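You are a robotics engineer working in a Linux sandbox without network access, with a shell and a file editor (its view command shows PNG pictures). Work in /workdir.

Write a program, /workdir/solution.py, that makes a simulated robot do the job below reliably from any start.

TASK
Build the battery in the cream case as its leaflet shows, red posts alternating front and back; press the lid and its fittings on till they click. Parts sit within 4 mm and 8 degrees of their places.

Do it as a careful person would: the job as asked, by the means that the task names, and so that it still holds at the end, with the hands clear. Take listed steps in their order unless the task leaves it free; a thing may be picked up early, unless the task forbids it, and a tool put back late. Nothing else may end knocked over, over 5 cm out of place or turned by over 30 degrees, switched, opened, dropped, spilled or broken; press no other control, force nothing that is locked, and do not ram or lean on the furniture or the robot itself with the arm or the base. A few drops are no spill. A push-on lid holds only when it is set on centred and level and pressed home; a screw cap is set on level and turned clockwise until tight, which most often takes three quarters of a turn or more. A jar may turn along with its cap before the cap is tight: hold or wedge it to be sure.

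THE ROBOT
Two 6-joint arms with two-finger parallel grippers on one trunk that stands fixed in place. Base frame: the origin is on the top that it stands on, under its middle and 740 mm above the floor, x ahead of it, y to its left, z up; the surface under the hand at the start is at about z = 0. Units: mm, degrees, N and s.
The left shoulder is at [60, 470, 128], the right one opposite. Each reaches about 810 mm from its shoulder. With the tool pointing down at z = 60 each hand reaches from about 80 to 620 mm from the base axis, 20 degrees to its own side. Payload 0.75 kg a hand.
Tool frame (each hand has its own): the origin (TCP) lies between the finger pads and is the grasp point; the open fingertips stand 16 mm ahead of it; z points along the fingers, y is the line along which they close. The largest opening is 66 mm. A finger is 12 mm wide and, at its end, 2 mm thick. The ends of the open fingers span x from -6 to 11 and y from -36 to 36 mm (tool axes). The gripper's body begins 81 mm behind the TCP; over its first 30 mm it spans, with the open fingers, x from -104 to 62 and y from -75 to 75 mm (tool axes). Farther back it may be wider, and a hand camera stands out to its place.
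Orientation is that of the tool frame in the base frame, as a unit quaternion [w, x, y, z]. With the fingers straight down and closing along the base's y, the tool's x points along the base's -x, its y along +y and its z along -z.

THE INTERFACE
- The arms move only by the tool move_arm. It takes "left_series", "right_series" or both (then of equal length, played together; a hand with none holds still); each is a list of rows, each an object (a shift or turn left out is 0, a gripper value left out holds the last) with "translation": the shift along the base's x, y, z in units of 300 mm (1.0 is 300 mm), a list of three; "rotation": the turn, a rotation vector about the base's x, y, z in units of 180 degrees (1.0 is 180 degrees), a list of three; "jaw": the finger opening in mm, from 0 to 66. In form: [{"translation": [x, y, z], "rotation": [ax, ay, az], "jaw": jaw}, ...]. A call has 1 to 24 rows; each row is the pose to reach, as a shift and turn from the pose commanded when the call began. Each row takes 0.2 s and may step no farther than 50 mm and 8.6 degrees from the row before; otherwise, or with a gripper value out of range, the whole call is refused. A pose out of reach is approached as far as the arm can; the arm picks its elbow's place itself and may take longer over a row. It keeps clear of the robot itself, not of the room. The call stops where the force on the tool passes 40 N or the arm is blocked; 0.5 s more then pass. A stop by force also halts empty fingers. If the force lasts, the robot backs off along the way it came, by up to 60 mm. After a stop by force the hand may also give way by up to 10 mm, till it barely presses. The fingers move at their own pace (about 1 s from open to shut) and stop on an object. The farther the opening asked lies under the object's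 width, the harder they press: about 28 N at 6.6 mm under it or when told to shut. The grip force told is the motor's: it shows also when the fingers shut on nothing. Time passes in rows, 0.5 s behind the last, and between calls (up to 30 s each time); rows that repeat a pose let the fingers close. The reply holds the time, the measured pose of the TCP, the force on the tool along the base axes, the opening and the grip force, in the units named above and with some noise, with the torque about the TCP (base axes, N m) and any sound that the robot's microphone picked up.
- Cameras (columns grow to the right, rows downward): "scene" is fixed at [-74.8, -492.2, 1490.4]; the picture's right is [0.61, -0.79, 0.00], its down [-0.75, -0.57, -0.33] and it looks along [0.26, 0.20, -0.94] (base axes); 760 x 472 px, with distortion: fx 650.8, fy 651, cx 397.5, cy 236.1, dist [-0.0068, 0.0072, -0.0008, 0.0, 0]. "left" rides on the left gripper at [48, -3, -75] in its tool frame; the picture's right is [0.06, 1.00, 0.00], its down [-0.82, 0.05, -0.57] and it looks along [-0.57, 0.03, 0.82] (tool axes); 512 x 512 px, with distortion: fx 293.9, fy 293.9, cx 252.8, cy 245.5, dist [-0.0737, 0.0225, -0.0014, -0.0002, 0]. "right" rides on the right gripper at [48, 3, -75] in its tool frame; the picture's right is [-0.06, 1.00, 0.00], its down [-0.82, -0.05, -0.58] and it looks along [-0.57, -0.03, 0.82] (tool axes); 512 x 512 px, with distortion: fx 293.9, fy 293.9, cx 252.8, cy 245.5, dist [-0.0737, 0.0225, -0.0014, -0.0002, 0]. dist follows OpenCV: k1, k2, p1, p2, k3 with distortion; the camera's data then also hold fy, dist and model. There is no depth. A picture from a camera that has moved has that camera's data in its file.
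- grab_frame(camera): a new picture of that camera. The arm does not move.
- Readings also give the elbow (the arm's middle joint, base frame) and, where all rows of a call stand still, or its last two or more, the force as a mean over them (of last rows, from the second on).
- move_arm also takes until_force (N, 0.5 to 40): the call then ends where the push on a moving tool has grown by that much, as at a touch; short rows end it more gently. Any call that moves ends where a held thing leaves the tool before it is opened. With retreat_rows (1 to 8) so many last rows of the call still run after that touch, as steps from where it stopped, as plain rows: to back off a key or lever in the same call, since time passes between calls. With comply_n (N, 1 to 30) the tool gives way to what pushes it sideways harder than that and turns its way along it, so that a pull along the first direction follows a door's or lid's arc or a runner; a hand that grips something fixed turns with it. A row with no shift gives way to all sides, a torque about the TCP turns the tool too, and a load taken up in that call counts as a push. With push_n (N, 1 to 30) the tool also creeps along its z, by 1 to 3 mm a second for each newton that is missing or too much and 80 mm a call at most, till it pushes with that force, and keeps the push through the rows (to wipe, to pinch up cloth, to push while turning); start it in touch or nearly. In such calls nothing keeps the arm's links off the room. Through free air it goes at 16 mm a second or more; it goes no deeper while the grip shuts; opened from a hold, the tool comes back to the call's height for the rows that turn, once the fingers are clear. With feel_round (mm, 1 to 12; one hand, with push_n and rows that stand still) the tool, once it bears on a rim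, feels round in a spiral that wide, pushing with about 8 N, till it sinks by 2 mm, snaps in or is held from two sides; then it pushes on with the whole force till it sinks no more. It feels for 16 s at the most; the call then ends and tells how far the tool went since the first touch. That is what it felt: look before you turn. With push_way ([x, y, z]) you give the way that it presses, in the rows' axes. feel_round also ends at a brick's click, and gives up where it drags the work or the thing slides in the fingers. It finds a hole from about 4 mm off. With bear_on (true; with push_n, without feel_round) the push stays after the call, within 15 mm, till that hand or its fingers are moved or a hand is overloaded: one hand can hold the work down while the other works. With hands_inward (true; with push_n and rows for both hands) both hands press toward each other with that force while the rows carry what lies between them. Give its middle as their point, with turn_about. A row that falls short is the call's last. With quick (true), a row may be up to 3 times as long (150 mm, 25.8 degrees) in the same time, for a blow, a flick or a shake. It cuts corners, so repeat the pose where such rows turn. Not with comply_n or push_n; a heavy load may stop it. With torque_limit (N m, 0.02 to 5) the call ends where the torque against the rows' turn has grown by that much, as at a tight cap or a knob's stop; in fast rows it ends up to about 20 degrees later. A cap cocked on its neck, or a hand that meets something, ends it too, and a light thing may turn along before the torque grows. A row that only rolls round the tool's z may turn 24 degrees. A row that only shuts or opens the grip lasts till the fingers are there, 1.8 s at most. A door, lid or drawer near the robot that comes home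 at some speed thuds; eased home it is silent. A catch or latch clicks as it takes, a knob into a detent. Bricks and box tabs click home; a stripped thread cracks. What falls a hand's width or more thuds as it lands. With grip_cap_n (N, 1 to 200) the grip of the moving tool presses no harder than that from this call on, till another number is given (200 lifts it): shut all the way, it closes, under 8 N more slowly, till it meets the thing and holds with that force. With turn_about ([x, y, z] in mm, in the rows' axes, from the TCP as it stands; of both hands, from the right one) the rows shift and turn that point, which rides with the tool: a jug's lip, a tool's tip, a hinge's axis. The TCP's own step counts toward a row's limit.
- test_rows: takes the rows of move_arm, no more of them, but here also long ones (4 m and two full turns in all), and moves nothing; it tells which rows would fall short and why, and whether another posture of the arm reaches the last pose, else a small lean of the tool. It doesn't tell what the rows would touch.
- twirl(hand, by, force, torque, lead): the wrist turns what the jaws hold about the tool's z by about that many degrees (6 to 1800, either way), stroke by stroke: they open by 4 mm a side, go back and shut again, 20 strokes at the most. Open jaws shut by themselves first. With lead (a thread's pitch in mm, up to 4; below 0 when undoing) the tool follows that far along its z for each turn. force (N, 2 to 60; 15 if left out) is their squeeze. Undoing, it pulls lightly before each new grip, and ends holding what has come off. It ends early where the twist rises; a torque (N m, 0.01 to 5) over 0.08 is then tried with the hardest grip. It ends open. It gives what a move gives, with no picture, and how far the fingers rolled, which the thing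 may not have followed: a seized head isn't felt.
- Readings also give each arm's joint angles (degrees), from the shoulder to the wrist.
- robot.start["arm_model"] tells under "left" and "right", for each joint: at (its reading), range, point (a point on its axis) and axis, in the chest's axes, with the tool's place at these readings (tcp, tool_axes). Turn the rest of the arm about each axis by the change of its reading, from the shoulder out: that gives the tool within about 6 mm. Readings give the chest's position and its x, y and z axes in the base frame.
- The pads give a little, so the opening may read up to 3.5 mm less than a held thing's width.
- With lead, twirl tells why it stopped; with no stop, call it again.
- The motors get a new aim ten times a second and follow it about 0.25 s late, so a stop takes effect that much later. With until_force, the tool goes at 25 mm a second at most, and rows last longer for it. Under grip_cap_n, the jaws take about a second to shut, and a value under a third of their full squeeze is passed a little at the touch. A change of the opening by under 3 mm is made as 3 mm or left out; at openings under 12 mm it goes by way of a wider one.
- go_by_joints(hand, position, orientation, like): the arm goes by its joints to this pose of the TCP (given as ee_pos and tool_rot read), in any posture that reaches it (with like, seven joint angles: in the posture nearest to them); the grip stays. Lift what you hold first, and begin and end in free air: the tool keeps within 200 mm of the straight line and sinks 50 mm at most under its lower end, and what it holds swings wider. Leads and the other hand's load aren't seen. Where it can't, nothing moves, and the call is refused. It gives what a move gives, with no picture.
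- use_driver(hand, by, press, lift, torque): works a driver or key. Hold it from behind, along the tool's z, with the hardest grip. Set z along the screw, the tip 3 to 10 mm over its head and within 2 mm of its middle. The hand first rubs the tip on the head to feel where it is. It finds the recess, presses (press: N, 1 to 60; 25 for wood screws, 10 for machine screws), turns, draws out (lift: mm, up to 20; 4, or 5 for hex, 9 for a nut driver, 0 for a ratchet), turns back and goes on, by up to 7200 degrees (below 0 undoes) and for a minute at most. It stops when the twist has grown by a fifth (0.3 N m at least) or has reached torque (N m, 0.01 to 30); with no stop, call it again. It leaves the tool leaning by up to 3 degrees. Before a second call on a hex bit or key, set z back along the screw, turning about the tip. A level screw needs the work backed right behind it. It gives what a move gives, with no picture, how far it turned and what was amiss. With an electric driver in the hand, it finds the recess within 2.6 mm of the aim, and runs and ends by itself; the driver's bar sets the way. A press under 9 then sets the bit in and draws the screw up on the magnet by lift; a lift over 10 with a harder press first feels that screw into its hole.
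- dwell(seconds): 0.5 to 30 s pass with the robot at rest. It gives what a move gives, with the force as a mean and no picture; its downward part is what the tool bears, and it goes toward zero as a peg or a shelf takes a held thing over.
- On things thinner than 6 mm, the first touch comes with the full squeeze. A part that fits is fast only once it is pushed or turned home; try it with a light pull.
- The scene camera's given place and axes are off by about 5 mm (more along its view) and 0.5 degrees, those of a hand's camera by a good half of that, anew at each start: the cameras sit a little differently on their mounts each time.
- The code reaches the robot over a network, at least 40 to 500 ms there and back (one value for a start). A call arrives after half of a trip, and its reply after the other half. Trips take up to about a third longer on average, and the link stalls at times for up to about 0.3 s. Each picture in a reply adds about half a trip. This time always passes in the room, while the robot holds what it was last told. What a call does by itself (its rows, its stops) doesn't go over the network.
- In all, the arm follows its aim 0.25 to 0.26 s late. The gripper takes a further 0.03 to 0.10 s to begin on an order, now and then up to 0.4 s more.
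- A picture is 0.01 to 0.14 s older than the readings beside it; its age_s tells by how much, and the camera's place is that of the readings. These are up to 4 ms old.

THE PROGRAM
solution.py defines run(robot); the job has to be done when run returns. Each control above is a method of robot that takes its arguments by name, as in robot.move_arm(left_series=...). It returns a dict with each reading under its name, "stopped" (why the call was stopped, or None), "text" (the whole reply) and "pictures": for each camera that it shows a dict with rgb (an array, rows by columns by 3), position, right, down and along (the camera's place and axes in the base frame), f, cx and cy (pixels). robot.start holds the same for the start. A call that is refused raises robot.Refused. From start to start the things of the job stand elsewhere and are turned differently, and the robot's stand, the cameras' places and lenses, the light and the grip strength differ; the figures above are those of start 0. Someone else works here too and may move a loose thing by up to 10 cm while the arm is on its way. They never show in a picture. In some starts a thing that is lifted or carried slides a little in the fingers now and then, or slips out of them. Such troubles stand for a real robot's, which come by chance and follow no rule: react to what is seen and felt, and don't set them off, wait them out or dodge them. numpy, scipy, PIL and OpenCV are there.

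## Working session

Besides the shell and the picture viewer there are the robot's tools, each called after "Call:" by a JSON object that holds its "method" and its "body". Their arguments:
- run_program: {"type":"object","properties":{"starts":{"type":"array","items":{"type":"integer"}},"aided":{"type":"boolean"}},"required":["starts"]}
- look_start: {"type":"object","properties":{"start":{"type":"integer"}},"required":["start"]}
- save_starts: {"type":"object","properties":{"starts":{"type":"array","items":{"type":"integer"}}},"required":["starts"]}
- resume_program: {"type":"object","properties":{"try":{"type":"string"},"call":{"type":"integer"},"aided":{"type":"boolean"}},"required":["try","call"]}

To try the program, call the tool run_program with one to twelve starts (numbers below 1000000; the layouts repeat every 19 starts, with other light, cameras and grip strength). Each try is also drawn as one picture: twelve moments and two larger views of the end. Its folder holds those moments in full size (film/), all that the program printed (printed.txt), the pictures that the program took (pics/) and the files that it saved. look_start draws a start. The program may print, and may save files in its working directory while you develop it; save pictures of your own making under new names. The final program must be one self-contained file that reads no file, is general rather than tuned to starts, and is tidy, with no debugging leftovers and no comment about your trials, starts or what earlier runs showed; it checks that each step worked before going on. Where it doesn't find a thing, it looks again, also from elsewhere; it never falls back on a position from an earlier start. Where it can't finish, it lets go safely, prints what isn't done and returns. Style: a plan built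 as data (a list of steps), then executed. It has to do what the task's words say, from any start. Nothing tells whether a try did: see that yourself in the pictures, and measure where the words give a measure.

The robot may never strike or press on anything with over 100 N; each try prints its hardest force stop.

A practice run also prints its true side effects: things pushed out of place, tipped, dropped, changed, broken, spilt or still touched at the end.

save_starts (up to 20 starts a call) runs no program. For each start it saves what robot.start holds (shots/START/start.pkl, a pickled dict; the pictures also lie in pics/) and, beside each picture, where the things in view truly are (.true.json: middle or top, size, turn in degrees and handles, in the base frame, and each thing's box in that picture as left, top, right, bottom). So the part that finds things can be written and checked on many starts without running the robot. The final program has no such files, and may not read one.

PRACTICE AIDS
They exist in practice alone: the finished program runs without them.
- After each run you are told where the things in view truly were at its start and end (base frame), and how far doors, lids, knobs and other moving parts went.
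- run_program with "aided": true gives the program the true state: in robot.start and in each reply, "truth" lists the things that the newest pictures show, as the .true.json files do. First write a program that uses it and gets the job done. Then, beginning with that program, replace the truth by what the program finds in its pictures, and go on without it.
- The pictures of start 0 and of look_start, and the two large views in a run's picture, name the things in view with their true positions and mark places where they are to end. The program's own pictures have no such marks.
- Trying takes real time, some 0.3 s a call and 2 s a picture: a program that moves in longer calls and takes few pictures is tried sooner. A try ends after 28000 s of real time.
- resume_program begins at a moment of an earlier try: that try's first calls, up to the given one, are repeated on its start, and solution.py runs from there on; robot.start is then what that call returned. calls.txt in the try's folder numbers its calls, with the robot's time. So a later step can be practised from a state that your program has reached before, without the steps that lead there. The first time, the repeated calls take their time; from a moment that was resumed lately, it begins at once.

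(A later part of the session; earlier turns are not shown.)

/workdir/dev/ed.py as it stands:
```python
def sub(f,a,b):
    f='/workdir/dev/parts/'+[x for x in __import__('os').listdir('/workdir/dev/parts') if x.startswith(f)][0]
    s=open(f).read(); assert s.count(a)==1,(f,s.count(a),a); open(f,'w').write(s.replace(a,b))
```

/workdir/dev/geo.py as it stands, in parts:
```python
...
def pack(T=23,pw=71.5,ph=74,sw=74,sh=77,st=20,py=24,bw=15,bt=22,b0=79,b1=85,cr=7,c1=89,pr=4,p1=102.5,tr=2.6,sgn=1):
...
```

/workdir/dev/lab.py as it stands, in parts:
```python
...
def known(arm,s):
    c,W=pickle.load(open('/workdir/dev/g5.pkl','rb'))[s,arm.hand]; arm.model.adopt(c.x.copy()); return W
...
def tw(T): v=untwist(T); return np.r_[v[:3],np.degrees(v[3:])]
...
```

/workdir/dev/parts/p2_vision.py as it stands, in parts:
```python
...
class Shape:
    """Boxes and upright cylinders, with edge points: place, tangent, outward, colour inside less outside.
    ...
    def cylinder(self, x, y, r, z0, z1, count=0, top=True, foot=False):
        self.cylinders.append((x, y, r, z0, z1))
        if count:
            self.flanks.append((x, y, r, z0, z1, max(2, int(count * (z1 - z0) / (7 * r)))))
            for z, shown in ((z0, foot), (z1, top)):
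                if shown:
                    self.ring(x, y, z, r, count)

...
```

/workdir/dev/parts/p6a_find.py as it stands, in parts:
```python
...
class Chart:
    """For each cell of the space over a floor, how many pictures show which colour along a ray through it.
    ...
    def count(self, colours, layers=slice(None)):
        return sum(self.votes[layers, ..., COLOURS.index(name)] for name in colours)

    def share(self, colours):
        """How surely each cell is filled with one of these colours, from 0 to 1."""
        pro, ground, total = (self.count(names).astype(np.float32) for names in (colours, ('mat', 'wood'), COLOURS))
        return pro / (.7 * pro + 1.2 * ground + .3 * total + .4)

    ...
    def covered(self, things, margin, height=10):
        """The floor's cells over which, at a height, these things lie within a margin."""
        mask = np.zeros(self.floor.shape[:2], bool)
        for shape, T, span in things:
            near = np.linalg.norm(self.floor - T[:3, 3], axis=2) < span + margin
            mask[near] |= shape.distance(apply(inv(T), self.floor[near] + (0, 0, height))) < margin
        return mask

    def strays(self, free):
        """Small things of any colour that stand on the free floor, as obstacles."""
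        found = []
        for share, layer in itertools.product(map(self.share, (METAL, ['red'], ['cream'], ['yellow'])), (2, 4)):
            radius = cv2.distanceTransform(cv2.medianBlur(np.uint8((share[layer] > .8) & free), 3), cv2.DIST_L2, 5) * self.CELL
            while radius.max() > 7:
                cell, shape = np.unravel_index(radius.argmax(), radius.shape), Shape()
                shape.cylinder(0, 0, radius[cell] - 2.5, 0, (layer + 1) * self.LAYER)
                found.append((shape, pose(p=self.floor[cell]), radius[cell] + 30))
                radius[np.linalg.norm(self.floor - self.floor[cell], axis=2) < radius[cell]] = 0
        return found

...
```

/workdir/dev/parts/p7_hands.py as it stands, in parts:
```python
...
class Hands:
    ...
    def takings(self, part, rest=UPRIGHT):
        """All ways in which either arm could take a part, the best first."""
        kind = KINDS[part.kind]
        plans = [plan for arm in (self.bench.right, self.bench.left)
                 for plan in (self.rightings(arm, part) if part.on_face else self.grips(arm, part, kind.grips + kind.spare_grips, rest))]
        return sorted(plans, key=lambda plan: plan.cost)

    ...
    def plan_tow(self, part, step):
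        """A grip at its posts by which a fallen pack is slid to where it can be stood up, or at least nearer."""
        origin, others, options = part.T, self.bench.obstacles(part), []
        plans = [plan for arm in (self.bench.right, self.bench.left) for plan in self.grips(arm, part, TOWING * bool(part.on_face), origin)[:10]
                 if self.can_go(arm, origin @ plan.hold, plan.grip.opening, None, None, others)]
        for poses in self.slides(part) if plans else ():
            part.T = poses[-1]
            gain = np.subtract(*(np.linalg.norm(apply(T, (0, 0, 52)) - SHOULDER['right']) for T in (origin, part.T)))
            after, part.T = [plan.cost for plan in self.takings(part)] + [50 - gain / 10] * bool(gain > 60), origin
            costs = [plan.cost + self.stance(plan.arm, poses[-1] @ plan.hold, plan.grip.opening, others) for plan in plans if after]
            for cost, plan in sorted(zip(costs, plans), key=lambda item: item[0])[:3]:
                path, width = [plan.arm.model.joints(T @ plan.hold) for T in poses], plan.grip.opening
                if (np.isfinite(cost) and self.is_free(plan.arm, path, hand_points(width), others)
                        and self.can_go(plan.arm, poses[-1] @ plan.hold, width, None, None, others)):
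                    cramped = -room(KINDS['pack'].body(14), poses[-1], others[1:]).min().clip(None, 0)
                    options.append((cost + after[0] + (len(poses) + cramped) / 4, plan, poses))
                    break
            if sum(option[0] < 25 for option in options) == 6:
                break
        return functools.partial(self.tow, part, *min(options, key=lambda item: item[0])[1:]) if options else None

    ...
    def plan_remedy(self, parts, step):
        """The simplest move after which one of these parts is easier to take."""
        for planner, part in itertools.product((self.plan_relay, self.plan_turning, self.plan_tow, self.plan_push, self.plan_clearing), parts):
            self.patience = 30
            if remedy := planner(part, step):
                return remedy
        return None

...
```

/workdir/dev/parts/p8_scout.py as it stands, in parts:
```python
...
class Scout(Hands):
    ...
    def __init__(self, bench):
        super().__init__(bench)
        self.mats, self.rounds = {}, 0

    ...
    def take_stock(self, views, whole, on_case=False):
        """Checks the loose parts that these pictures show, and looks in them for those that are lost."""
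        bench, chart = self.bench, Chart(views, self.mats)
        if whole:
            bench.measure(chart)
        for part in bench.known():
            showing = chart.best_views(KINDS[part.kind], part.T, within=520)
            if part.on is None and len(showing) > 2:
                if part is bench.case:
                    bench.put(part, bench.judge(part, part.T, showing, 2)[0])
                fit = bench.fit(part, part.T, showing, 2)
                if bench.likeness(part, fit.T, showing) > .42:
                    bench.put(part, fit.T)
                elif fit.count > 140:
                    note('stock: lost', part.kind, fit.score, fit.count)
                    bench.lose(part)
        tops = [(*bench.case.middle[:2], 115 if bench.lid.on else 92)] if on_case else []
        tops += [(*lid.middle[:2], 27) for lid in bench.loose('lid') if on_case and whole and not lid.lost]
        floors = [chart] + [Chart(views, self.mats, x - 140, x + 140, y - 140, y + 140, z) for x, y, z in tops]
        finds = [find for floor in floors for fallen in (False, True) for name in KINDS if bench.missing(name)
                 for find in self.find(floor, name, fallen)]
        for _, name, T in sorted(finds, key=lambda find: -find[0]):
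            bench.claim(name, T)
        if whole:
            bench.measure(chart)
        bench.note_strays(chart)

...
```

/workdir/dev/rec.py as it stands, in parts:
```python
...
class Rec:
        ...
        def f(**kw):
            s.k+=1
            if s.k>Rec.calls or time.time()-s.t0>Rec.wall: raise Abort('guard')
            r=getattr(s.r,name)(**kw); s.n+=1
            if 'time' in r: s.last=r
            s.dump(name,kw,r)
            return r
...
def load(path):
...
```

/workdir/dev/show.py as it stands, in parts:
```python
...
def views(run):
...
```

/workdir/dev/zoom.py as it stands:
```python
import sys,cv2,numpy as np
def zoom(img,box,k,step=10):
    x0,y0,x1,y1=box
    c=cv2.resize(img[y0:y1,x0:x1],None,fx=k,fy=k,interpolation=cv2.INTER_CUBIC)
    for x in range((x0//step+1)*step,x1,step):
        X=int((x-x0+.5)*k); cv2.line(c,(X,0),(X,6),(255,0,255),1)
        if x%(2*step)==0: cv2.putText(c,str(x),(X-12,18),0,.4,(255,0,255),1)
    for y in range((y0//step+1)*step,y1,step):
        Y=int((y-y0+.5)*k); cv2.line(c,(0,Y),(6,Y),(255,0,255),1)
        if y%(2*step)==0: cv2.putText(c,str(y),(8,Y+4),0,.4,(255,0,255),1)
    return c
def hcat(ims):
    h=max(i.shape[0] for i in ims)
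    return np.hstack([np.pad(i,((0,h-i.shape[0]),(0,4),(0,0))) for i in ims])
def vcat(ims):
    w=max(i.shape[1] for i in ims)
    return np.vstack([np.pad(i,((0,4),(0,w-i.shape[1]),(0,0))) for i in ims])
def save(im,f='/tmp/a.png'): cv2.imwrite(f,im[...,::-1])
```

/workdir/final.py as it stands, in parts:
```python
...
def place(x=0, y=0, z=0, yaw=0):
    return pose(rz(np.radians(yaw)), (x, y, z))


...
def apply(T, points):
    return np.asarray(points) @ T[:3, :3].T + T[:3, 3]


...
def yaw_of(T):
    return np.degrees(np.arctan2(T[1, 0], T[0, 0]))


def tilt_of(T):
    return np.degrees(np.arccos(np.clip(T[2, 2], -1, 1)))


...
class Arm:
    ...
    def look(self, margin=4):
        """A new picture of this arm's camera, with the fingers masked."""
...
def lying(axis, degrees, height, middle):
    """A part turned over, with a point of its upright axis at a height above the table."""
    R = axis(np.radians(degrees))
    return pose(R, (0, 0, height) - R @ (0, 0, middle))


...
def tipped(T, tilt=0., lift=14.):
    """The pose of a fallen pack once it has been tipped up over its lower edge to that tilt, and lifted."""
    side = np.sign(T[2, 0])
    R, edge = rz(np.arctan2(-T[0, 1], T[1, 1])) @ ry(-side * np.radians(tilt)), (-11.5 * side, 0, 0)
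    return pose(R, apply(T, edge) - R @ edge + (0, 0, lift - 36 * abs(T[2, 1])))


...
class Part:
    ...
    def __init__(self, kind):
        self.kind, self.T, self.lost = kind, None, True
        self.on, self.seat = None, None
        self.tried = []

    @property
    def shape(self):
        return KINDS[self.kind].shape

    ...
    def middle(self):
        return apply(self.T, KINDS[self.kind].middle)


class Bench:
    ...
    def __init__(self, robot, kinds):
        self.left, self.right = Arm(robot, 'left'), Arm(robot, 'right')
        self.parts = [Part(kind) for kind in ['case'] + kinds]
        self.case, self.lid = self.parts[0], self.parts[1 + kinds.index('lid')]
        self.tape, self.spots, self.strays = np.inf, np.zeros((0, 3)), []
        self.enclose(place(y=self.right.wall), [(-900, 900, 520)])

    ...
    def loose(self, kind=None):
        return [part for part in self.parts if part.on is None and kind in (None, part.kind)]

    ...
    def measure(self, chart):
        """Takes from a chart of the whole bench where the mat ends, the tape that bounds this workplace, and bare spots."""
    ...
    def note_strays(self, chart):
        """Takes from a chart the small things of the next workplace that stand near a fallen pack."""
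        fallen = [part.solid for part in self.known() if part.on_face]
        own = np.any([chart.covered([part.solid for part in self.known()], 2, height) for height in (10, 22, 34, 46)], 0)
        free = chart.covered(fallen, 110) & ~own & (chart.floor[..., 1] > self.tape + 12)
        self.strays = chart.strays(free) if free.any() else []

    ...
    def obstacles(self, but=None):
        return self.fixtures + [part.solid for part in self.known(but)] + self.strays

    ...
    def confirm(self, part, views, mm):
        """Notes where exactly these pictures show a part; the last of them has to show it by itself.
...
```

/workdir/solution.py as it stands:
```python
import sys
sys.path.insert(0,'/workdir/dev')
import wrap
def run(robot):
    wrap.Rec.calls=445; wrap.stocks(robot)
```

```bash
cd /workdir/dev; cp solution_062.py ../solution.py; for d in ../runs/064_*; do echo == $d; grep -E "STOCK|  tow|  relay|TROUBLE|stock: lost" $d/notes.txt | cut -c1-330; done; cat m1.py
```

```text
== ../runs/064_start319
 121  163 STOCK 1 True [([308.0, 336.0], [10, 0, 18]), ([320.0, 336.0], [10, 0, 18]), ([350.0, 218.0], [9, 0, 18]), ([332.0, 338.0], [6, 0, 18]), ([296.0, 332.0], [5, 0, 18]), ([298.0, 334.0], [12, 0, 30]), ([312.0, 334.0], [12, 0, 30]), ([326.0, 334.0], [10, 0, 30]), ([346.0, 220.0], [6, 0, 30]), ([336.0, 250.0], [5, 0, 18]), (
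 229  335   relay pack [476.   -41.04  -0.27  -0.04   0.04 -20.71] right 23 160 [ 104. -120.    0.    0.    0.   30.]
 291  412   relay pack [303.95 140.02  17.77 -54.   -67.82 -80.58] left 58 180 [152.   8.   0.   0.   0.  60.]
 361  526   relay pack [556.42  87.34  -0.21   0.08  -0.21 111.5 ] left 23 140 [168. -56.   0.   0.   0. -30.]
== ../runs/064_start334
 125  151 STOCK 1 True [([140.0, 422.0], [10, 0, 18]), ([124.0, 404.0], [9, 0, 18]), ([132.0, 412.0], [9, 0, 18]), ([346.0, 294.0], [8, 0, 18]), ([114.0, 392.0], [7, 0, 18]), ([108.0, 384.0], [6, 0, 18]), ([102.0, 376.0], [5, 0, 18]), ([140.0, 422.0], [12, 0, 30]), ([124.0, 402.0], [9, 0, 30]), ([132.0, 410.0], [9, 0, 30]), ([34
 146  208 STOCK 2 False [([348.0, 298.0], [8, 0, 18]), ([344.0, 288.0], [6, 0, 18]), ([346.0, 292.0], [7, 0, 30]), ([342.0, 342.0], [6, 0, 18]), ([342.0, 342.0], [8, 0, 30]), ([336.0, 334.0], [5, 0, 30]), ([284.0, 278.0], [5, 0, 18]), ([284.0, 334.0], [5, 0, 18])]
 166  234 STOCK 3 False [([350.0, 302.0], [8, 0, 18]), ([344.0, 290.0], [7, 0, 18]), ([352.0, 312.0], [5, 0, 18]), ([342.0, 286.0], [6, 0, 30]), ([346.0, 294.0], [6, 0, 30]), ([342.0, 340.0], [9, 0, 18]), ([348.0, 350.0], [8, 0, 18]), ([336.0, 328.0], [8, 0, 18]), ([346.0, 350.0], [10, 0, 30]), ([340.0, 336.0], [9, 0, 30]), ([33
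== ../runs/064_start338
 121  131 STOCK 1 True [([322.0, 336.0], [10, 0, 18]), ([348.0, 218.0], [8, 0, 18]), ([332.0, 328.0], [5, 0, 18]), ([312.0, 334.0], [12, 0, 30]), ([326.0, 334.0], [12, 0, 30]), ([344.0, 222.0], [6, 0, 30]), ([340.0, 252.0], [7, 0, 18]), ([342.0, 252.0], [6, 0, 30])]
 141  182 STOCK 2 False [([288.0, 318.0], [28, 0, 18]), ([316.0, 330.0], [16, 0, 18]), ([348.0, 220.0], [9, 0, 18]), ([264.0, 298.0], [8, 0, 18]), ([332.0, 340.0], [6, 0, 18]), ([268.0, 342.0], [6, 0, 18]), ([288.0, 318.0], [29, 0, 30]), ([272.0, 290.0], [16, 0, 30]), ([318.0, 330.0], [16, 0, 30]), ([290.0, 286.0], [7, 0, 30]), 
 161  207 STOCK 3 False [([324.0, 328.0], [16, 0, 18]), ([348.0, 220.0], [9, 0, 18]), ([306.0, 336.0], [9, 0, 18]), ([326.0, 308.0], [6, 0, 18]), ([340.0, 338.0], [6, 0, 18]), ([272.0, 340.0], [6, 0, 18]), ([280.0, 342.0], [6, 0, 18]), ([318.0, 326.0], [19, 0, 30]), ([298.0, 336.0], [10, 0, 30]), ([322.0, 304.0], [9, 0, 30]), ([
== ../runs/064_start353
 125  142 STOCK 1 True [([140.0, 422.0], [12, 0, 18]), ([118.0, 396.0], [9, 0, 18]), ([126.0, 406.0], [9, 0, 18]), ([346.0, 296.0], [7, 0, 18]), ([110.0, 388.0], [6, 0, 18]), ([104.0, 380.0], [6, 0, 18]), ([140.0, 422.0], [12, 0, 30]), ([118.0, 396.0], [9, 0, 30]), ([126.0, 406.0], [9, 0, 30]), ([110.0, 386.0], [7, 0, 30]), ([34
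 146  199 STOCK 2 False [([346.0, 296.0], [7, 0, 18]), ([342.0, 288.0], [6, 0, 30]), ([336.0, 336.0], [6, 0, 18]), ([336.0, 334.0], [6, 0, 30]), ([284.0, 282.0], [5, 0, 18]), ([284.0, 336.0], [5, 0, 18])]
 166  224 STOCK 3 False [([346.0, 296.0], [7, 0, 18]), ([350.0, 306.0], [7, 0, 18]), ([340.0, 286.0], [6, 0, 18]), ([216.0, 320.0], [6, 0, 18]), ([224.0, 322.0], [6, 0, 18]), ([342.0, 290.0], [6, 0, 30]), ([338.0, 282.0], [5, 0, 30]), ([342.0, 344.0], [9, 0, 18]), ([336.0, 330.0], [8, 0, 18]), ([340.0, 340.0], [9, 0, 30]), ([330
== ../runs/064_start357
 121  156 STOCK 1 True [([316.0, 336.0], [10, 0, 18]), ([328.0, 336.0], [10, 0, 18]), ([350.0, 216.0], [8, 0, 18]), ([304.0, 334.0], [8, 0, 18]), ([316.0, 334.0], [12, 0, 30]), ([298.0, 334.0], [10, 0, 30]), ([330.0, 332.0], [10, 0, 30]), ([348.0, 220.0], [7, 0, 30]), ([336.0, 250.0], [5, 0, 18]), ([344.0, 252.0], [6, 0, 30]), (
 141  212 STOCK 2 False [([286.0, 320.0], [25, 0, 18]), ([312.0, 330.0], [13, 0, 18]), ([328.0, 336.0], [9, 0, 18]), ([350.0, 218.0], [9, 0, 18]), ([266.0, 300.0], [8, 0, 18]), ([286.0, 318.0], [25, 0, 30]), ([274.0, 292.0], [17, 0, 30]), ([312.0, 330.0], [14, 0, 30]), ([330.0, 332.0], [12, 0, 30]), ([342.0, 222.0], [6, 0, 30]),
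 161  241 STOCK 3 False [([326.0, 328.0], [17, 0, 18]), ([350.0, 218.0], [8, 0, 18]), ([308.0, 336.0], [8, 0, 18]), ([328.0, 308.0], [6, 0, 18]), ([320.0, 326.0], [20, 0, 30]), ([298.0, 332.0], [10, 0, 30]), ([322.0, 304.0], [8, 0, 30]), ([340.0, 336.0], [8, 0, 30]), ([346.0, 220.0], [6, 0, 30]), ([402.0, 220.0], [5, 0, 18]), ([
== ../runs/064_start376
 121  156 STOCK 1 True [([350.0, 218.0], [8, 0, 18]), ([326.0, 336.0], [8, 0, 18]), ([302.0, 336.0], [8, 0, 18]), ([312.0, 336.0], [8, 0, 18]), ([320.0, 334.0], [12, 0, 30]), ([298.0, 332.0], [10, 0, 30]), ([348.0, 218.0], [7, 0, 30]), ([332.0, 324.0], [6, 0, 30]), ([336.0, 248.0], [5, 0, 18]), ([344.0, 250.0], [7, 0, 30])]
 141  212 STOCK 2 False [([288.0, 318.0], [26, 0, 18]), ([316.0, 328.0], [16, 0, 18]), ([350.0, 218.0], [9, 0, 18]), ([264.0, 298.0], [8, 0, 18]), ([334.0, 336.0], [8, 0, 18]), ([268.0, 340.0], [6, 0, 18]), ([288.0, 314.0], [29, 0, 30]), ([318.0, 328.0], [16, 0, 30]), ([268.0, 288.0], [13, 0, 30]), ([288.0, 282.0], [8, 0, 30]), 
 161  241 STOCK 3 False [([322.0, 326.0], [18, 0, 18]), ([350.0, 220.0], [8, 0, 18]), ([302.0, 336.0], [8, 0, 18]), ([326.0, 306.0], [6, 0, 18]), ([340.0, 336.0], [6, 0, 18]), ([272.0, 338.0], [6, 0, 18]), ([280.0, 340.0], [6, 0, 18]), ([288.0, 340.0], [6, 0, 18]), ([316.0, 324.0], [21, 0, 30]), ([294.0, 334.0], [10, 0, 30]), ([
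"""replays the first survey of runs; lists candidates with joint and per-view scores"""
from show import *
import lab
def survey(run):
    n,F=pickle.load(open('../runs/%s/ck00.pkl'%run,'rb')); V=views(run)
    last=[int(l.split()[0]) for l in open('../runs/%s/notes.txt'%run) if ' label ' in l][0]
    vs=[v for n,v in V.items() if 4<n<=last]
    for v in vs:
        m=(F.bench.left if v.hand=='left' else F.bench.right).model
        v.q=backward(v.hand,camera_pose(v.picture)@inv(m.mount)); v.T=m.tool(v.q)@m.eye
    K=[(p.kind,p.T) for p in F.bench.parts[1:] if p.T is not None]
    for p in F.bench.parts[1:]: p.T,p.lost=None,True
    return F,vs,K
if __name__=='__main__':
    fit0=lab.Bench.fit; out=[]
    for run in sys.argv[1:]:
        F,vs,K=survey(run); K.append(('red cap',place(462.7,41.5))); rows=[]; S={}
        def fit(self,part,T,views,mm,good=.5):
            f=fit0(self,part,T,views,mm,good); o=self.neighbours(f.T,views,part)
            g=[refine([v],part.shape,f.T,spread(1.5,.01),o,widths=(2,1.5,1)) for v in views]
            S[round(f.score,2),f.count]=(sum(x.score*x.count for x in g)/max(sum(x.count for x in g),1),f.T); return f
        def note(*a):
            if a[0]=='   find':
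                _,kind,merit,score,count,_=a; own,T=S[score,count]; m=KINDS[kind].middle
                d=min([np.linalg.norm(apply(T,m)-apply(U,m))+abs(tilt_of(T)-tilt_of(U))/2 for k,U in K if k==kind]+[99])
                rows.append((run[-2:],kind,merit,score,round(own,2),count,round(tilt_of(T)),round(d),F.bench.is_taken(kind,T)))
        lab.Bench.fit=fit; lab.note=note; t=time.time(); F.take_stock(vs,True); print(run,round(time.time()-t),len(rows),[p.kind for p in F.bench.parts if p.lost]); out+=rows
    pickle.dump(out,open('/tmp/m1_%s.pkl'%sys.argv[1],'wb'))
```

```bash
cd /workdir/dev; nproc; cat > t1.py <<'EOF'
from lab import *
import lab,wrap
from multiprocessing import Pool
def one(f):
    F,vs,whole=pickle.load(open(f,'rb')); B=F.bench
    P=[p for p in B.known() if p.on_face]
    out=[f[8:],whole]
    for p in P:
        out+=[tw(p.T).round().tolist(),[(pl.arm.hand,round(float(pl.cost),1),round(tilt_of(p.T@pl.first))) for pl in F.takings(p)][:4]]
    out.append([(tw(T)[:2].round().tolist(),[round(float(v)) for v in s.cylinders[0][2::2]]) for s,T,_ in B.strays if np.linalg.norm((T[:3,3]-apply(P[0].T,(0,0,85)))[:2])<60])
    ch=Chart(vs,F.mats,0,480,120,520)
    ims=[]
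    for L in (2,10,18):
        s=ch.share(METAL)[L].clip(0,1); n=ch.count(COLOURS,L)
        ims.append(np.uint8(np.dstack([(s>.8)*255,s*200,np.minimum(n*30.,255)])))
    return out,np.vstack(ims)
if __name__=='__main__':
    import glob
    fs=sorted(glob.glob('../runs/064_*/stock*.pkl'))
    R=Pool(4).map(one,fs)
    for o,_ in R: print(*o)
    sel=[im for f,(o,im) in zip(fs,R) if any(k in f for k in ('319','338','334'))]
    cv2.imwrite('/tmp/a.png',np.hstack(sel)[...,::-1])
EOF
time python3 t1.py
```

```text
2
064_start319/stock01.pkl True [304.0, 140.0, 18.0, -54.0, -68.0, -81.0] [('left', 0.3, 170), ('left', 0.5, 170), ('left', 0.5, 170), ('left', 0.6, 170)] [([350.0, 218.0], [9, 18]), ([346.0, 220.0], [6, 30]), ([336.0, 250.0], [5, 18]), ([344.0, 250.0], [7, 30])]
064_start334/stock01.pkl True [210.0, 237.0, 11.0, -58.0, 66.0, 65.0] [('left', 0.6, 170), ('left', 0.8, 170), ('left', 0.9, 170), ('left', 0.9, 170)] []
064_start334/stock02.pkl False [210.0, 237.0, 11.0, -58.0, 66.0, 65.0] [('left', 0.6, 170), ('left', 0.8, 170), ('left', 0.9, 170), ('left', 0.9, 170)] []
064_start334/stock03.pkl False [210.0, 237.0, 11.0, -58.0, 66.0, 65.0] [('left', 0.6, 170), ('left', 0.8, 170), ('left', 0.9, 170), ('left', 0.9, 170)] []
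064_start338/stock01.pkl True [304.0, 140.0, 18.0, -54.0, -68.0, -80.0] [('left', 0.3, 170), ('left', 0.5, 170), ('left', 0.5, 170), ('left', 0.6, 170)] [([348.0, 218.0], [8, 18]), ([344.0, 222.0], [6, 30]), ([340.0, 252.0], [7, 18]), ([342.0, 252.0], [6, 30])]
064_start338/stock02.pkl False [304.0, 141.0, 17.0, -53.0, -68.0, -80.0] [] [([348.0, 220.0], [9, 18]), ([348.0, 218.0], [6, 30]), ([340.0, 222.0], [5, 30]), ([344.0, 252.0], [5, 30])]
064_start338/stock03.pkl False [304.0, 140.0, 18.0, -54.0, -69.0, -81.0] [('left', 0.3, 170), ('left', 0.5, 170), ('left', 0.6, 170), ('left', 0.6, 170)] [([348.0, 220.0], [9, 18]), ([344.0, 220.0], [6, 30])]
064_start353/stock01.pkl True [209.0, 237.0, 10.0, -57.0, 66.0, 66.0] [('left', 0.5, 170), ('left', 0.7, 170), ('left', 0.7, 170), ('left', 0.8, 170)] []
064_start353/stock02.pkl False [209.0, 237.0, 10.0, -57.0, 66.0, 66.0] [('left', 0.5, 170), ('left', 0.7, 170), ('left', 0.7, 170), ('left', 0.8, 170)] []
064_start353/stock03.pkl False [209.0, 237.0, 10.0, -57.0, 66.0, 66.0] [('left', 0.5, 170), ('left', 0.7, 170), ('left', 0.7, 170), ('left', 0.8, 170)] [([216.0, 320.0], [6, 18]), ([224.0, 322.0], [6, 18])]
064_start357/stock01.pkl True [305.0, 140.0, 18.0, -54.0, -67.0, -80.0] [('left', 0.3, 170), ('left', 0.5, 170), ('left', 0.5, 170), ('left', 0.6, 170)] [([350.0, 216.0], [8, 18]), ([348.0, 220.0], [7, 30]), ([336.0, 250.0], [5, 18]), ([344.0, 252.0], [6, 30])]
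064_start357/stock02.pkl False [307.0, 140.0, 19.0, -53.0, -68.0, -79.0] [('left', 0.3, 170), ('left', 0.5, 170), ('left', 0.5, 170), ('left', 0.6, 170)] [([350.0, 218.0], [9, 18]), ([342.0, 222.0], [6, 30]), ([346.0, 248.0], [6, 30])]
064_start357/stock03.pkl False [307.0, 140.0, 18.0, -53.0, -68.0, -80.0] [('left', 0.3, 170), ('left', 0.5, 170), ('left', 0.5, 170), ('left', 0.6, 170)] [([350.0, 218.0], [8, 18]), ([346.0, 220.0], [6, 30])]
064_start376/stock01.pkl True [306.0, 139.0, 19.0, -53.0, -68.0, -79.0] [('left', 0.3, 170), ('left', 0.5, 170), ('left', 0.5, 170), ('left', 0.6, 170)] [([350.0, 218.0], [8, 18]), ([348.0, 218.0], [7, 30]), ([336.0, 248.0], [5, 18]), ([344.0, 250.0], [7, 30])]
064_start376/stock02.pkl False [306.0, 139.0, 19.0, -53.0, -68.0, -79.0] [('left', 0.3, 170), ('left', 0.5, 170), ('left', 0.5, 170), ('left', 0.6, 170)] [([350.0, 218.0], [9, 18]), ([348.0, 216.0], [6, 30]), ([346.0, 250.0], [6, 30])]
064_start376/stock03.pkl False [306.0, 140.0, 19.0, -53.0, -69.0, -80.0] [('left', 0.3, 170), ('left', 0.5, 170), ('left', 0.5, 170), ('left', 0.6, 170)] [([350.0, 220.0], [8, 18]), ([348.0, 216.0], [6, 30]), ([342.0, 222.0], [5, 30])]
real	0m8.185s
user	0m14.839s
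sys	0m0.611s
```

View /tmp/a.png

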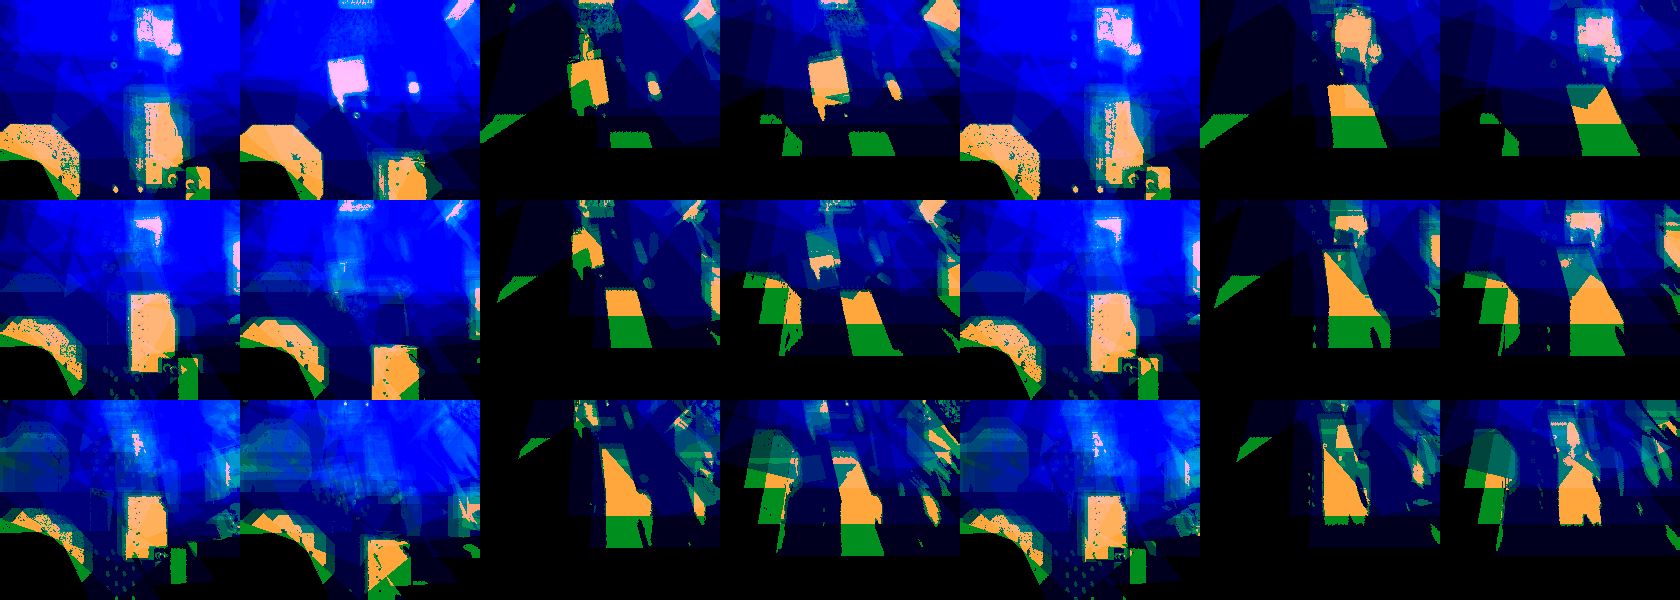

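```bash
cd /workdir/dev; diff -r parts parts_v62 && echo same; cat > t2.py <<'EOF'
from ed import sub
sub('p6_',"""        self.tried = []
""","""        self.tried, self.balks = [], 0
""")
sub('p6_',"self.tape, self.spots, self.strays = np.inf, np.zeros((0, 3)), []","self.tape, self.spots, self.strays, self.own = np.inf, np.zeros((0, 3)), [], False")
sub('p6_','''        """Takes from a chart the small things of the next workplace that stand near a fallen pack."""
        fallen = [part.solid for part in self.known() if part.on_face]
        own = np.any([chart.covered([part.solid for part in self.known()], 2, height) for height in (10, 22, 34, 46)], 0)
        free = chart.covered(fallen, 110) & ~own & (chart.floor[..., 1] > self.tape + 12)
''','''        """Takes from the chart of the next workplace what stands near a fallen pack, where no known thing has been."""
        fallen = [part.solid for part in self.known() if part.on_face]
        for height in (10, 22, 34, 46):
            self.own |= chart.covered([part.solid for part in self.known()], 2, height) | chart.covered(self.fixtures, 30, height)
        free = chart.covered(fallen, 170) & ~self.own & (chart.floor[..., 1] > self.tape + 12)
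''')
sub('p6a','''        """Small things of any colour that stand on the free floor, as obstacles."""
        found = []
        for share, layer in itertools.product(map(self.share, (METAL, ['red'], ['cream'], ['yellow'])), (2, 4)):
            radius = cv2.distanceTransform(cv2.medianBlur(np.uint8((share[layer] > .8) & free), 3), cv2.DIST_L2, 5) * self.CELL
''','''        """What stands on the free floor, as obstacles: tall dark things as boxes, small ones of any colour as cylinders."""
        found, tall = [], cv2.morphologyEx(np.uint8((self.share(METAL)[-1] > .8) & free), cv2.MORPH_OPEN, np.ones((15, 15)))
        for contour in cv2.findContours(tall, cv2.RETR_EXTERNAL, cv2.CHAIN_APPROX_SIMPLE)[0]:
            (middle, (long, wide), yaw), shape = cv2.minAreaRect(np.float32(contour * self.CELL + self.origin[:2])), Shape()
            shape.box(-long / 2, long / 2, -wide / 2, wide / 2, 0, 130)
            found.append((shape, place(*middle, 0, yaw), np.hypot(130, np.hypot(long, wide) / 2)))
        free = free & ~self.covered(found, 2)
        for share, layer in itertools.product(map(self.share, (METAL, ['red'], ['cream'], ['yellow'])), (2, 4)):
            radius = cv2.distanceTransform(cv2.medianBlur(np.uint8((share[layer] > .8) & free), 3), cv2.DIST_L2, 5) * self.CELL
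''')
sub('p8',"self.mats, self.rounds = {}, 0","self.mats, self.rounds, self.surveys = {}, 0, []")
sub('p8',"""            bench.measure(chart)
        bench.note_strays(chart)
""","""            bench.measure(chart)
            self.surveys = (self.surveys + views)[:200]
        bench.note_strays(Chart(self.surveys, self.mats, y0=96, y1=520))
""")
sub('p7',"""                    options.append((cost + after[0] + (len(poses) + cramped) / 4, plan, poses))
""","""                    abroad = np.diff([max(apply(T, (0, 0, 85))[1], self.bench.tape - 30) for T in (origin, poses[-1])])[0]
                    options.append((cost + after[0] + (len(poses) + cramped + np.nan_to_num(abroad)) / 4, plan, poses))
""")
EOF
python3 t2.py; cat > t1.py <<'EOF'
from lab import *
import lab,wrap,glob
from multiprocessing import Pool
def state(f):
    F0,vs,_=pickle.load(open(f[:-6]+'01.pkl','rb')); F0.bench.own=False; ch=Chart(vs,F0.mats,y0=96,y1=520); F0.bench.note_strays(ch)
    F,_,whole=pickle.load(open(f,'rb')); B=F.bench; B.own=F0.bench.own; F.old=B.strays; B.note_strays(ch); F.ch=ch
    for p in B.parts: p.balks=0
    Arm.allows=lambda s,p:True
    return F
def one(f):
    t=time.time(); F=state(f); B=F.bench
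    P=[p for p in B.known() if p.on_face]
    out=[f[8:],round(time.time()-t,1),B.tape,len(B.strays)]
    for p in P:
        out+=[[(pl.arm.hand,round(float(pl.cost),1),round(tilt_of(p.T@pl.first))) for pl in F.takings(p)][:3]]
    out.append([(tw(T)[:2].round().tolist(),[round(float(v)) for v in s.cylinders[0][2::2]]) for s,T,_ in B.strays if s.cylinders and np.linalg.norm((T[:3,3]-apply(P[0].T,(0,0,85)))[:2])<60])
    out.append([(tw(T)[[0,1,5]].round().tolist(),np.round(s.boxes[0][1]).tolist()) for s,T,_ in B.strays if s.boxes])
    return out
if __name__=='__main__':
    fs=sorted(glob.glob('../runs/064_*/stock*.pkl'))
    for o in Pool(2).map(one,fs): print(*o)
EOF
time python3 t1.py
```

```text
same
064_start319/stock01.pkl 1.6 142.0 0 [('left', 0.3, 170), ('left', 0.5, 170), ('left', 0.5, 170)] [] []
064_start334/stock01.pkl 1.7 242.0 0 [('left', 0.6, 170), ('left', 0.8, 170), ('left', 0.9, 170)] [] []
064_start334/stock02.pkl 1.7 242.0 0 [('left', 0.6, 170), ('left', 0.8, 170), ('left', 0.9, 170)] [] []
064_start334/stock03.pkl 1.7 242.0 0 [('left', 0.6, 170), ('left', 0.8, 170), ('left', 0.9, 170)] [] []
064_start338/stock01.pkl 1.6 142.0 0 [('left', 0.3, 170), ('left', 0.5, 170), ('left', 0.5, 170)] [] []
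064_start338/stock02.pkl 1.6 142.0 0 [('left', 0.3, 170), ('left', 0.5, 170), ('left', 0.5, 170)] [] []
064_start338/stock03.pkl 1.6 142.0 0 [('left', 0.3, 170), ('left', 0.5, 170), ('left', 0.6, 170)] [] []
064_start353/stock01.pkl 1.7 242.0 0 [('left', 0.5, 170), ('left', 0.7, 170), ('left', 0.7, 170)] [] []
064_start353/stock02.pkl 1.7 242.0 0 [('left', 0.5, 170), ('left', 0.7, 170), ('left', 0.7, 170)] [] []
064_start353/stock03.pkl 1.7 242.0 0 [('left', 0.5, 170), ('left', 0.7, 170), ('left', 0.7, 170)] [] []
064_start357/stock01.pkl 1.6 142.0 0 [('left', 0.3, 170), ('left', 0.5, 170), ('left', 0.5, 170)] [] []
064_start357/stock02.pkl 1.6 142.0 0 [('left', 0.3, 170), ('left', 0.5, 170), ('left', 0.5, 170)] [] []
064_start357/stock03.pkl 1.6 142.0 0 [('left', 0.3, 170), ('left', 0.5, 170), ('left', 0.5, 170)] [] []
064_start376/stock01.pkl 1.6 142.0 0 [('left', 0.3, 170), ('left', 0.5, 170), ('left', 0.5, 170)] [] []
064_start376/stock02.pkl 1.7 142.0 0 [('left', 0.3, 170), ('left', 0.5, 170), ('left', 0.5, 170)] [] []
064_start376/stock03.pkl 1.6 142.0 0 [('left', 0.3, 170), ('left', 0.5, 170), ('left', 0.5, 170)] [] []
real	0m19.214s
user	0m35.005s
sys	0m2.251s
```

```bash
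cd /workdir/dev; cat > t2.py <<'EOF'
from ed import sub
sub('p6_',"""2, height) | chart.covered(self.fixtures, 30, height)
        free = chart.covered(fallen, 170) & ~self.own & (chart.floor[..., 1] > self.tape + 12)
""","""2, height)
        free = chart.covered(fallen, 170) & ~self.own & ~chart.covered(self.fixtures, 35, 60) & (chart.floor[..., 1] > self.tape + 12)
""")
EOF
python3 t2.py; time python3 t1.py
```

```text
064_start319/stock01.pkl 1.3 142.0 11 [('left', 0.6, 170), ('left', 0.9, 170), ('left', 0.9, 170)] [([350.0, 218.0], [9, 18]), ([346.0, 220.0], [6, 30]), ([336.0, 250.0], [5, 18]), ([344.0, 250.0], [7, 30])] [([305.0, 360.0, 90.0], [46.0, 25.0, 130.0])]
064_start334/stock01.pkl 1.3 242.0 17 [('left', 0.6, 170), ('left', 0.9, 170), ('left', 0.9, 170)] [] [([300.0, 429.0, 90.0], [25.0, 20.0, 130.0])]
064_start334/stock02.pkl 1.4 242.0 17 [('left', 0.6, 170), ('left', 0.9, 170), ('left', 0.9, 170)] [] [([300.0, 429.0, 90.0], [25.0, 20.0, 130.0])]
064_start334/stock03.pkl 1.3 242.0 17 [('left', 0.6, 170), ('left', 0.9, 170), ('left', 0.9, 170)] [] [([300.0, 429.0, 90.0], [25.0, 20.0, 130.0])]
064_start338/stock01.pkl 1.2 142.0 21 [('left', 0.7, 170), ('left', 0.9, 170), ('left', 0.9, 170)] [([348.0, 218.0], [8, 18]), ([344.0, 222.0], [6, 30]), ([340.0, 252.0], [7, 18]), ([342.0, 252.0], [6, 30])] [([298.0, 360.0, 90.0], [46.0, 26.0, 130.0])]
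064_start338/stock02.pkl 1.2 142.0 20 [('left', 0.7, 170), ('left', 1.0, 170), ('left', 1.0, 170)] [([348.0, 218.0], [8, 18]), ([344.0, 222.0], [6, 30]), ([340.0, 252.0], [7, 18]), ([342.0, 252.0], [6, 30])] [([298.0, 361.0, 90.0], [47.0, 26.0, 130.0])]
064_start338/stock03.pkl 1.2 142.0 21 [('left', 0.7, 170), ('left', 0.9, 170), ('left', 0.9, 170)] [([348.0, 218.0], [8, 18]), ([344.0, 222.0], [6, 30]), ([340.0, 252.0], [7, 18]), ([342.0, 252.0], [6, 30])] [([298.0, 361.0, 90.0], [47.0, 26.0, 130.0])]
064_start353/stock01.pkl 1.3 242.0 16 [('left', 0.5, 170), ('left', 0.7, 170), ('left', 0.8, 170)] [] [([298.0, 426.0, 90.0], [24.0, 18.0, 130.0])]
064_start353/stock02.pkl 1.3 242.0 16 [('left', 0.5, 170), ('left', 0.7, 170), ('left', 0.8, 170)] [] [([298.0, 426.0, 90.0], [24.0, 18.0, 130.0])]
064_start353/stock03.pkl 1.3 242.0 16 [('left', 0.5, 170), ('left', 0.7, 170), ('left', 0.8, 170)] [] [([298.0, 426.0, 90.0], [24.0, 18.0, 130.0])]
064_start357/stock01.pkl 1.2 142.0 10 [('left', 0.9, 170), ('left', 1.1, 170), ('left', 1.2, 170)] [([350.0, 216.0], [8, 18]), ([348.0, 220.0], [7, 30]), ([336.0, 250.0], [5, 18]), ([344.0, 252.0], [6, 30])] [([302.0, 359.0, 90.0], [47.0, 28.0, 130.0])]
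064_start357/stock02.pkl 1.2 142.0 10 [('left', 0.9, 170), ('left', 1.1, 170), ('left', 1.1, 170)] [([350.0, 216.0], [8, 18]), ([348.0, 220.0], [7, 30]), ([336.0, 250.0], [5, 18]), ([344.0, 252.0], [6, 30])] [([302.0, 359.0, 90.0], [47.0, 28.0, 130.0])]
064_start357/stock03.pkl 1.2 142.0 10 [('left', 0.9, 170), ('left', 1.2, 170), ('left', 1.2, 170)] [([350.0, 216.0], [8, 18]), ([348.0, 220.0], [7, 30]), ([336.0, 250.0], [5, 18]), ([344.0, 252.0], [6, 30])] [([302.0, 359.0, 90.0], [47.0, 28.0, 130.0])]
064_start376/stock01.pkl 1.2 142.0 13 [('left', 0.8, 170), ('left', 1.0, 170), ('left', 1.1, 170)] [([350.0, 218.0], [8, 18]), ([348.0, 218.0], [7, 30]), ([336.0, 248.0], [5, 18]), ([344.0, 250.0], [7, 30])] [([305.0, 359.0, 0.0], [25.0, 47.0, 130.0])]
064_start376/stock02.pkl 1.2 142.0 13 [('left', 0.8, 170), ('left', 1.1, 170), ('left', 1.1, 170)] [([350.0, 218.0], [8, 18]), ([348.0, 218.0], [7, 30]), ([336.0, 248.0], [5, 18]), ([344.0, 250.0], [7, 30])] [([305.0, 359.0, 0.0], [25.0, 47.0, 130.0])]
064_start376/stock03.pkl 1.3 142.0 13 [('left', 0.9, 170), ('left', 1.1, 170), ('left', 1.2, 170)] [([350.0, 218.0], [8, 18]), ([348.0, 218.0], [7, 30]), ([336.0, 248.0], [5, 18]), ([344.0, 250.0], [7, 30])] [([305.0, 359.0, 0.0], [25.0, 47.0, 130.0])]
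real	0m16.702s
user	0m30.452s
sys	0m1.857s
```

```bash
cd /workdir/dev; cat > t2.py <<'EOF'
from ed import sub
sub('p6_',"""        fallen = [part.solid for part in self.known() if part.on_face]
        for height""","""        fallen = np.array([part.middle for part in self.known() if part.on_face and part.middle[1] > self.tape - 150])
        for height""")
sub('p6_',"""        free = chart.covered(fallen, 170) & ~self.own & ~chart.covered(self.fixtures, 35, 60) & (chart.floor[..., 1] > self.tape + 12)
        self.strays = chart.strays(free) if free.any() else []
""","""        free = ~self.own & ~chart.covered(self.fixtures, 35, 60) & (chart.floor[..., 1] > self.tape + 12)
        self.strays = [(shape, T, span) for shape, T, span in (chart.strays(free) if fallen.size else ())
                       if np.linalg.norm(fallen - T[:3, 3], axis=1).min() < span + 140]
""")
sub('p7',"""                    abroad = np.diff([max(apply(T, (0, 0, 85))[1], self.bench.tape - 30) for T in (origin, poses[-1])])[0]
                    options.append((cost + after[0] + (len(poses) + cramped + np.nan_to_num(abroad)) / 4, plan, poses))
""","""                    abroad = [max(apply(T, (0, 0, 85))[1] + 30 - self.bench.tape, 0) for T in (origin, poses[-1])]
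                    options.append((cost + after[0] + (len(poses) + cramped + abroad[1] - abroad[0]) / 4, plan, poses))
""")
sub('p7','''        """The simplest move after which one of these parts is easier to take."""
        for planner, part in itertools.product((self.plan_relay, self.plan_turning, self.plan_tow, self.plan_push, self.plan_clearing), parts):
''','''        """The simplest move after which one of these parts is easier to take. A fallen pack that the fingers
        did not get to twice running is towed elsewhere first."""
        planners = self.plan_relay, self.plan_turning, self.plan_tow, self.plan_push, self.plan_clearing
        for planner, part in [*((self.plan_tow, part) for part in parts if part.balks % 3 == 2), *itertools.product(planners, parts)]:
''')
sub('p7',"""        arm, views, seen = plan.arm, [], False
        part.tried.append(plan.hold)
""","""        arm, views, seen = plan.arm, [], False
        part.tried.append(plan.hold)
        part.balks += 1
""")
sub('p7',"""        self.bench.confirm(part, views[1:] * bool(part.on_face) + [arm.look()], 1.5)
""","""        self.bench.confirm(part, views[1:] * bool(part.on_face) + [arm.look()], 1.5)
        part.balks = 0
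""")
EOF
python3 t2.py; cat > t3.py <<'EOF'
from t1 import *
def desc(r):
    if r is None: return None
    a=r.args
    if r.func.__name__=='tow': return 'tow',a[1].arm.hand,a[1].grip.width,round(tilt_of(a[0].T@a[1].hold)),apply(a[2][-1],[(0,0,0),(0,0,85)]).round().tolist()
    if r.func.__name__=='relay': return 'relay',a[1].arm.hand,round(float(a[1].cost),1),round(tilt_of(a[0].T@a[1].first)),(a[0].T@a[1].first)[:3,0].round(1)
    return r.func.__name__,a[2][:3,3].round(),a[3][:3,3].round()
def two(f):
    F=state(f); B=F.bench; p=[p for p in B.known() if p.on_face][0]; out=[f[8:],apply(p.T,[(0,0,0),(0,0,85)]).round().tolist()]
    for o in B.loose('pack'):
        if o is not p: o.lost=True
    out.append([(tw(T)[[0,1,5]].round().tolist(),np.round(s.boxes[0][1]).tolist()) for s,T,_ in B.strays if s.boxes])
    def go(tag):
        t=time.time(); out.append('\n   %s %s %.0fs'%(tag,desc(F.plan_remedy([p],PLAN[5])),time.time()-t))
    go('plain'); p.balks=2; go('balked'); p.balks=0
    if B.tape<200:
        s=Shape(); s.cylinder(0,0,6,0,30); B.strays.append((s,place(338,222),40)); go('phantom'); B.strays.pop()
        flat=place(yaw=yaw_of(tipped(p.T)))@lying(ry,-90*np.sign(p.T[2,0]),15,52); p.T=place(272,237)@flat; go('towed')
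    return out
if __name__=='__main__':
    for o in Pool(2).map(two,sorted(glob.glob('../runs/064_*/stock01.pkl'))): print(*o)
EOF
time python3 t3.py
```

```text
064_start319/stock01.pkl [[304.0, 140.0, 18.0], [300.0, 223.0, 36.0]] [([305.0, 362.0, 90.0], [48.0, 25.0, 130.0])] 
   plain ('relay', 'left', 0.6, 170, array([-0. ,  1. , -0.2])) 2s 
   balked ('tow', 'left', 58, 164, [[264.0, 223.0, 13.0], [184.0, 251.0, 14.0]]) 5s 
   phantom ('tow', 'left', 58, 164, [[264.0, 223.0, 13.0], [184.0, 251.0, 14.0]]) 5s 
   towed ('tow', 'left', 8, 160, [[237.0, 194.0, 13.0], [188.0, 263.0, 14.0]]) 5s
064_start334/stock01.pkl [[210.0, 237.0, 11.0], [223.0, 320.0, 23.0]] [([300.0, 429.0, 90.0], [25.0, 20.0, 130.0])] 
   plain ('relay', 'left', 0.6, 170, array([ 0.2,  1. , -0.2])) 2s 
   balked ('tow', 'left', 58, 172, [[210.0, 258.0, 13.0], [173.0, 334.0, 14.0]]) 4s
064_start338/stock01.pkl [[304.0, 140.0, 18.0], [300.0, 223.0, 36.0]] [([298.0, 362.0, 90.0], [48.0, 26.0, 130.0])] 
   plain ('relay', 'left', 0.7, 170, array([-0. ,  1. , -0.2])) 2s 
   balked ('tow', 'left', 58, 151, [[246.0, 198.0, 13.0], [196.0, 267.0, 14.0]]) 7s 
   phantom ('tow', 'left', 58, 151, [[246.0, 198.0, 13.0], [196.0, 267.0, 14.0]]) 7s 
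   towed ('tow', 'left', 8, 160, [[238.0, 194.0, 13.0], [188.0, 263.0, 14.0]]) 6s
064_start353/stock01.pkl [[209.0, 237.0, 10.0], [222.0, 320.0, 24.0]] [([298.0, 426.0, 90.0], [24.0, 18.0, 130.0])] 
   plain ('relay', 'left', 0.5, 170, array([ 0.2,  1. , -0.2])) 2s 
   balked ('tow', 'left', 58, 171, [[209.0, 258.0, 13.0], [172.0, 334.0, 13.0]]) 5s
064_start357/stock01.pkl [[305.0, 140.0, 18.0], [301.0, 223.0, 37.0]] [([302.0, 362.0, 90.0], [50.0, 28.0, 130.0])] 
   plain ('relay', 'left', 0.9, 170, array([-0. ,  1. , -0.2])) 2s 
   balked ('tow', 'left', 58, 164, [[265.0, 223.0, 13.0], [185.0, 250.0, 14.0]]) 5s 
   phantom ('relay', 'left', 1.9, 180, array([-0.,  1.,  0.])) 2s 
   towed ('tow', 'left', 8, 160, [[291.0, 237.0, 13.0], [211.0, 265.0, 14.0]]) 6s
064_start376/stock01.pkl [[306.0, 139.0, 19.0], [300.0, 222.0, 37.0]] [([305.0, 361.0, 90.0], [49.0, 25.0, 130.0])] 
   plain ('relay', 'left', 0.8, 170, array([-0. ,  1. , -0.2])) 2s 
   balked ('tow', 'left', 58, 164, [[266.0, 223.0, 13.0], [185.0, 249.0, 14.0]]) 6s 
   phantom ('relay', 'left', 2.0, 180, array([-0.,  1.,  0.])) 2s 
   towed ('tow', 'left', 8, 160, [[238.0, 195.0, 13.0], [187.0, 263.0, 14.0]]) 5s
real	0m47.314s
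user	1m29.055s
sys	0m0.936s
```

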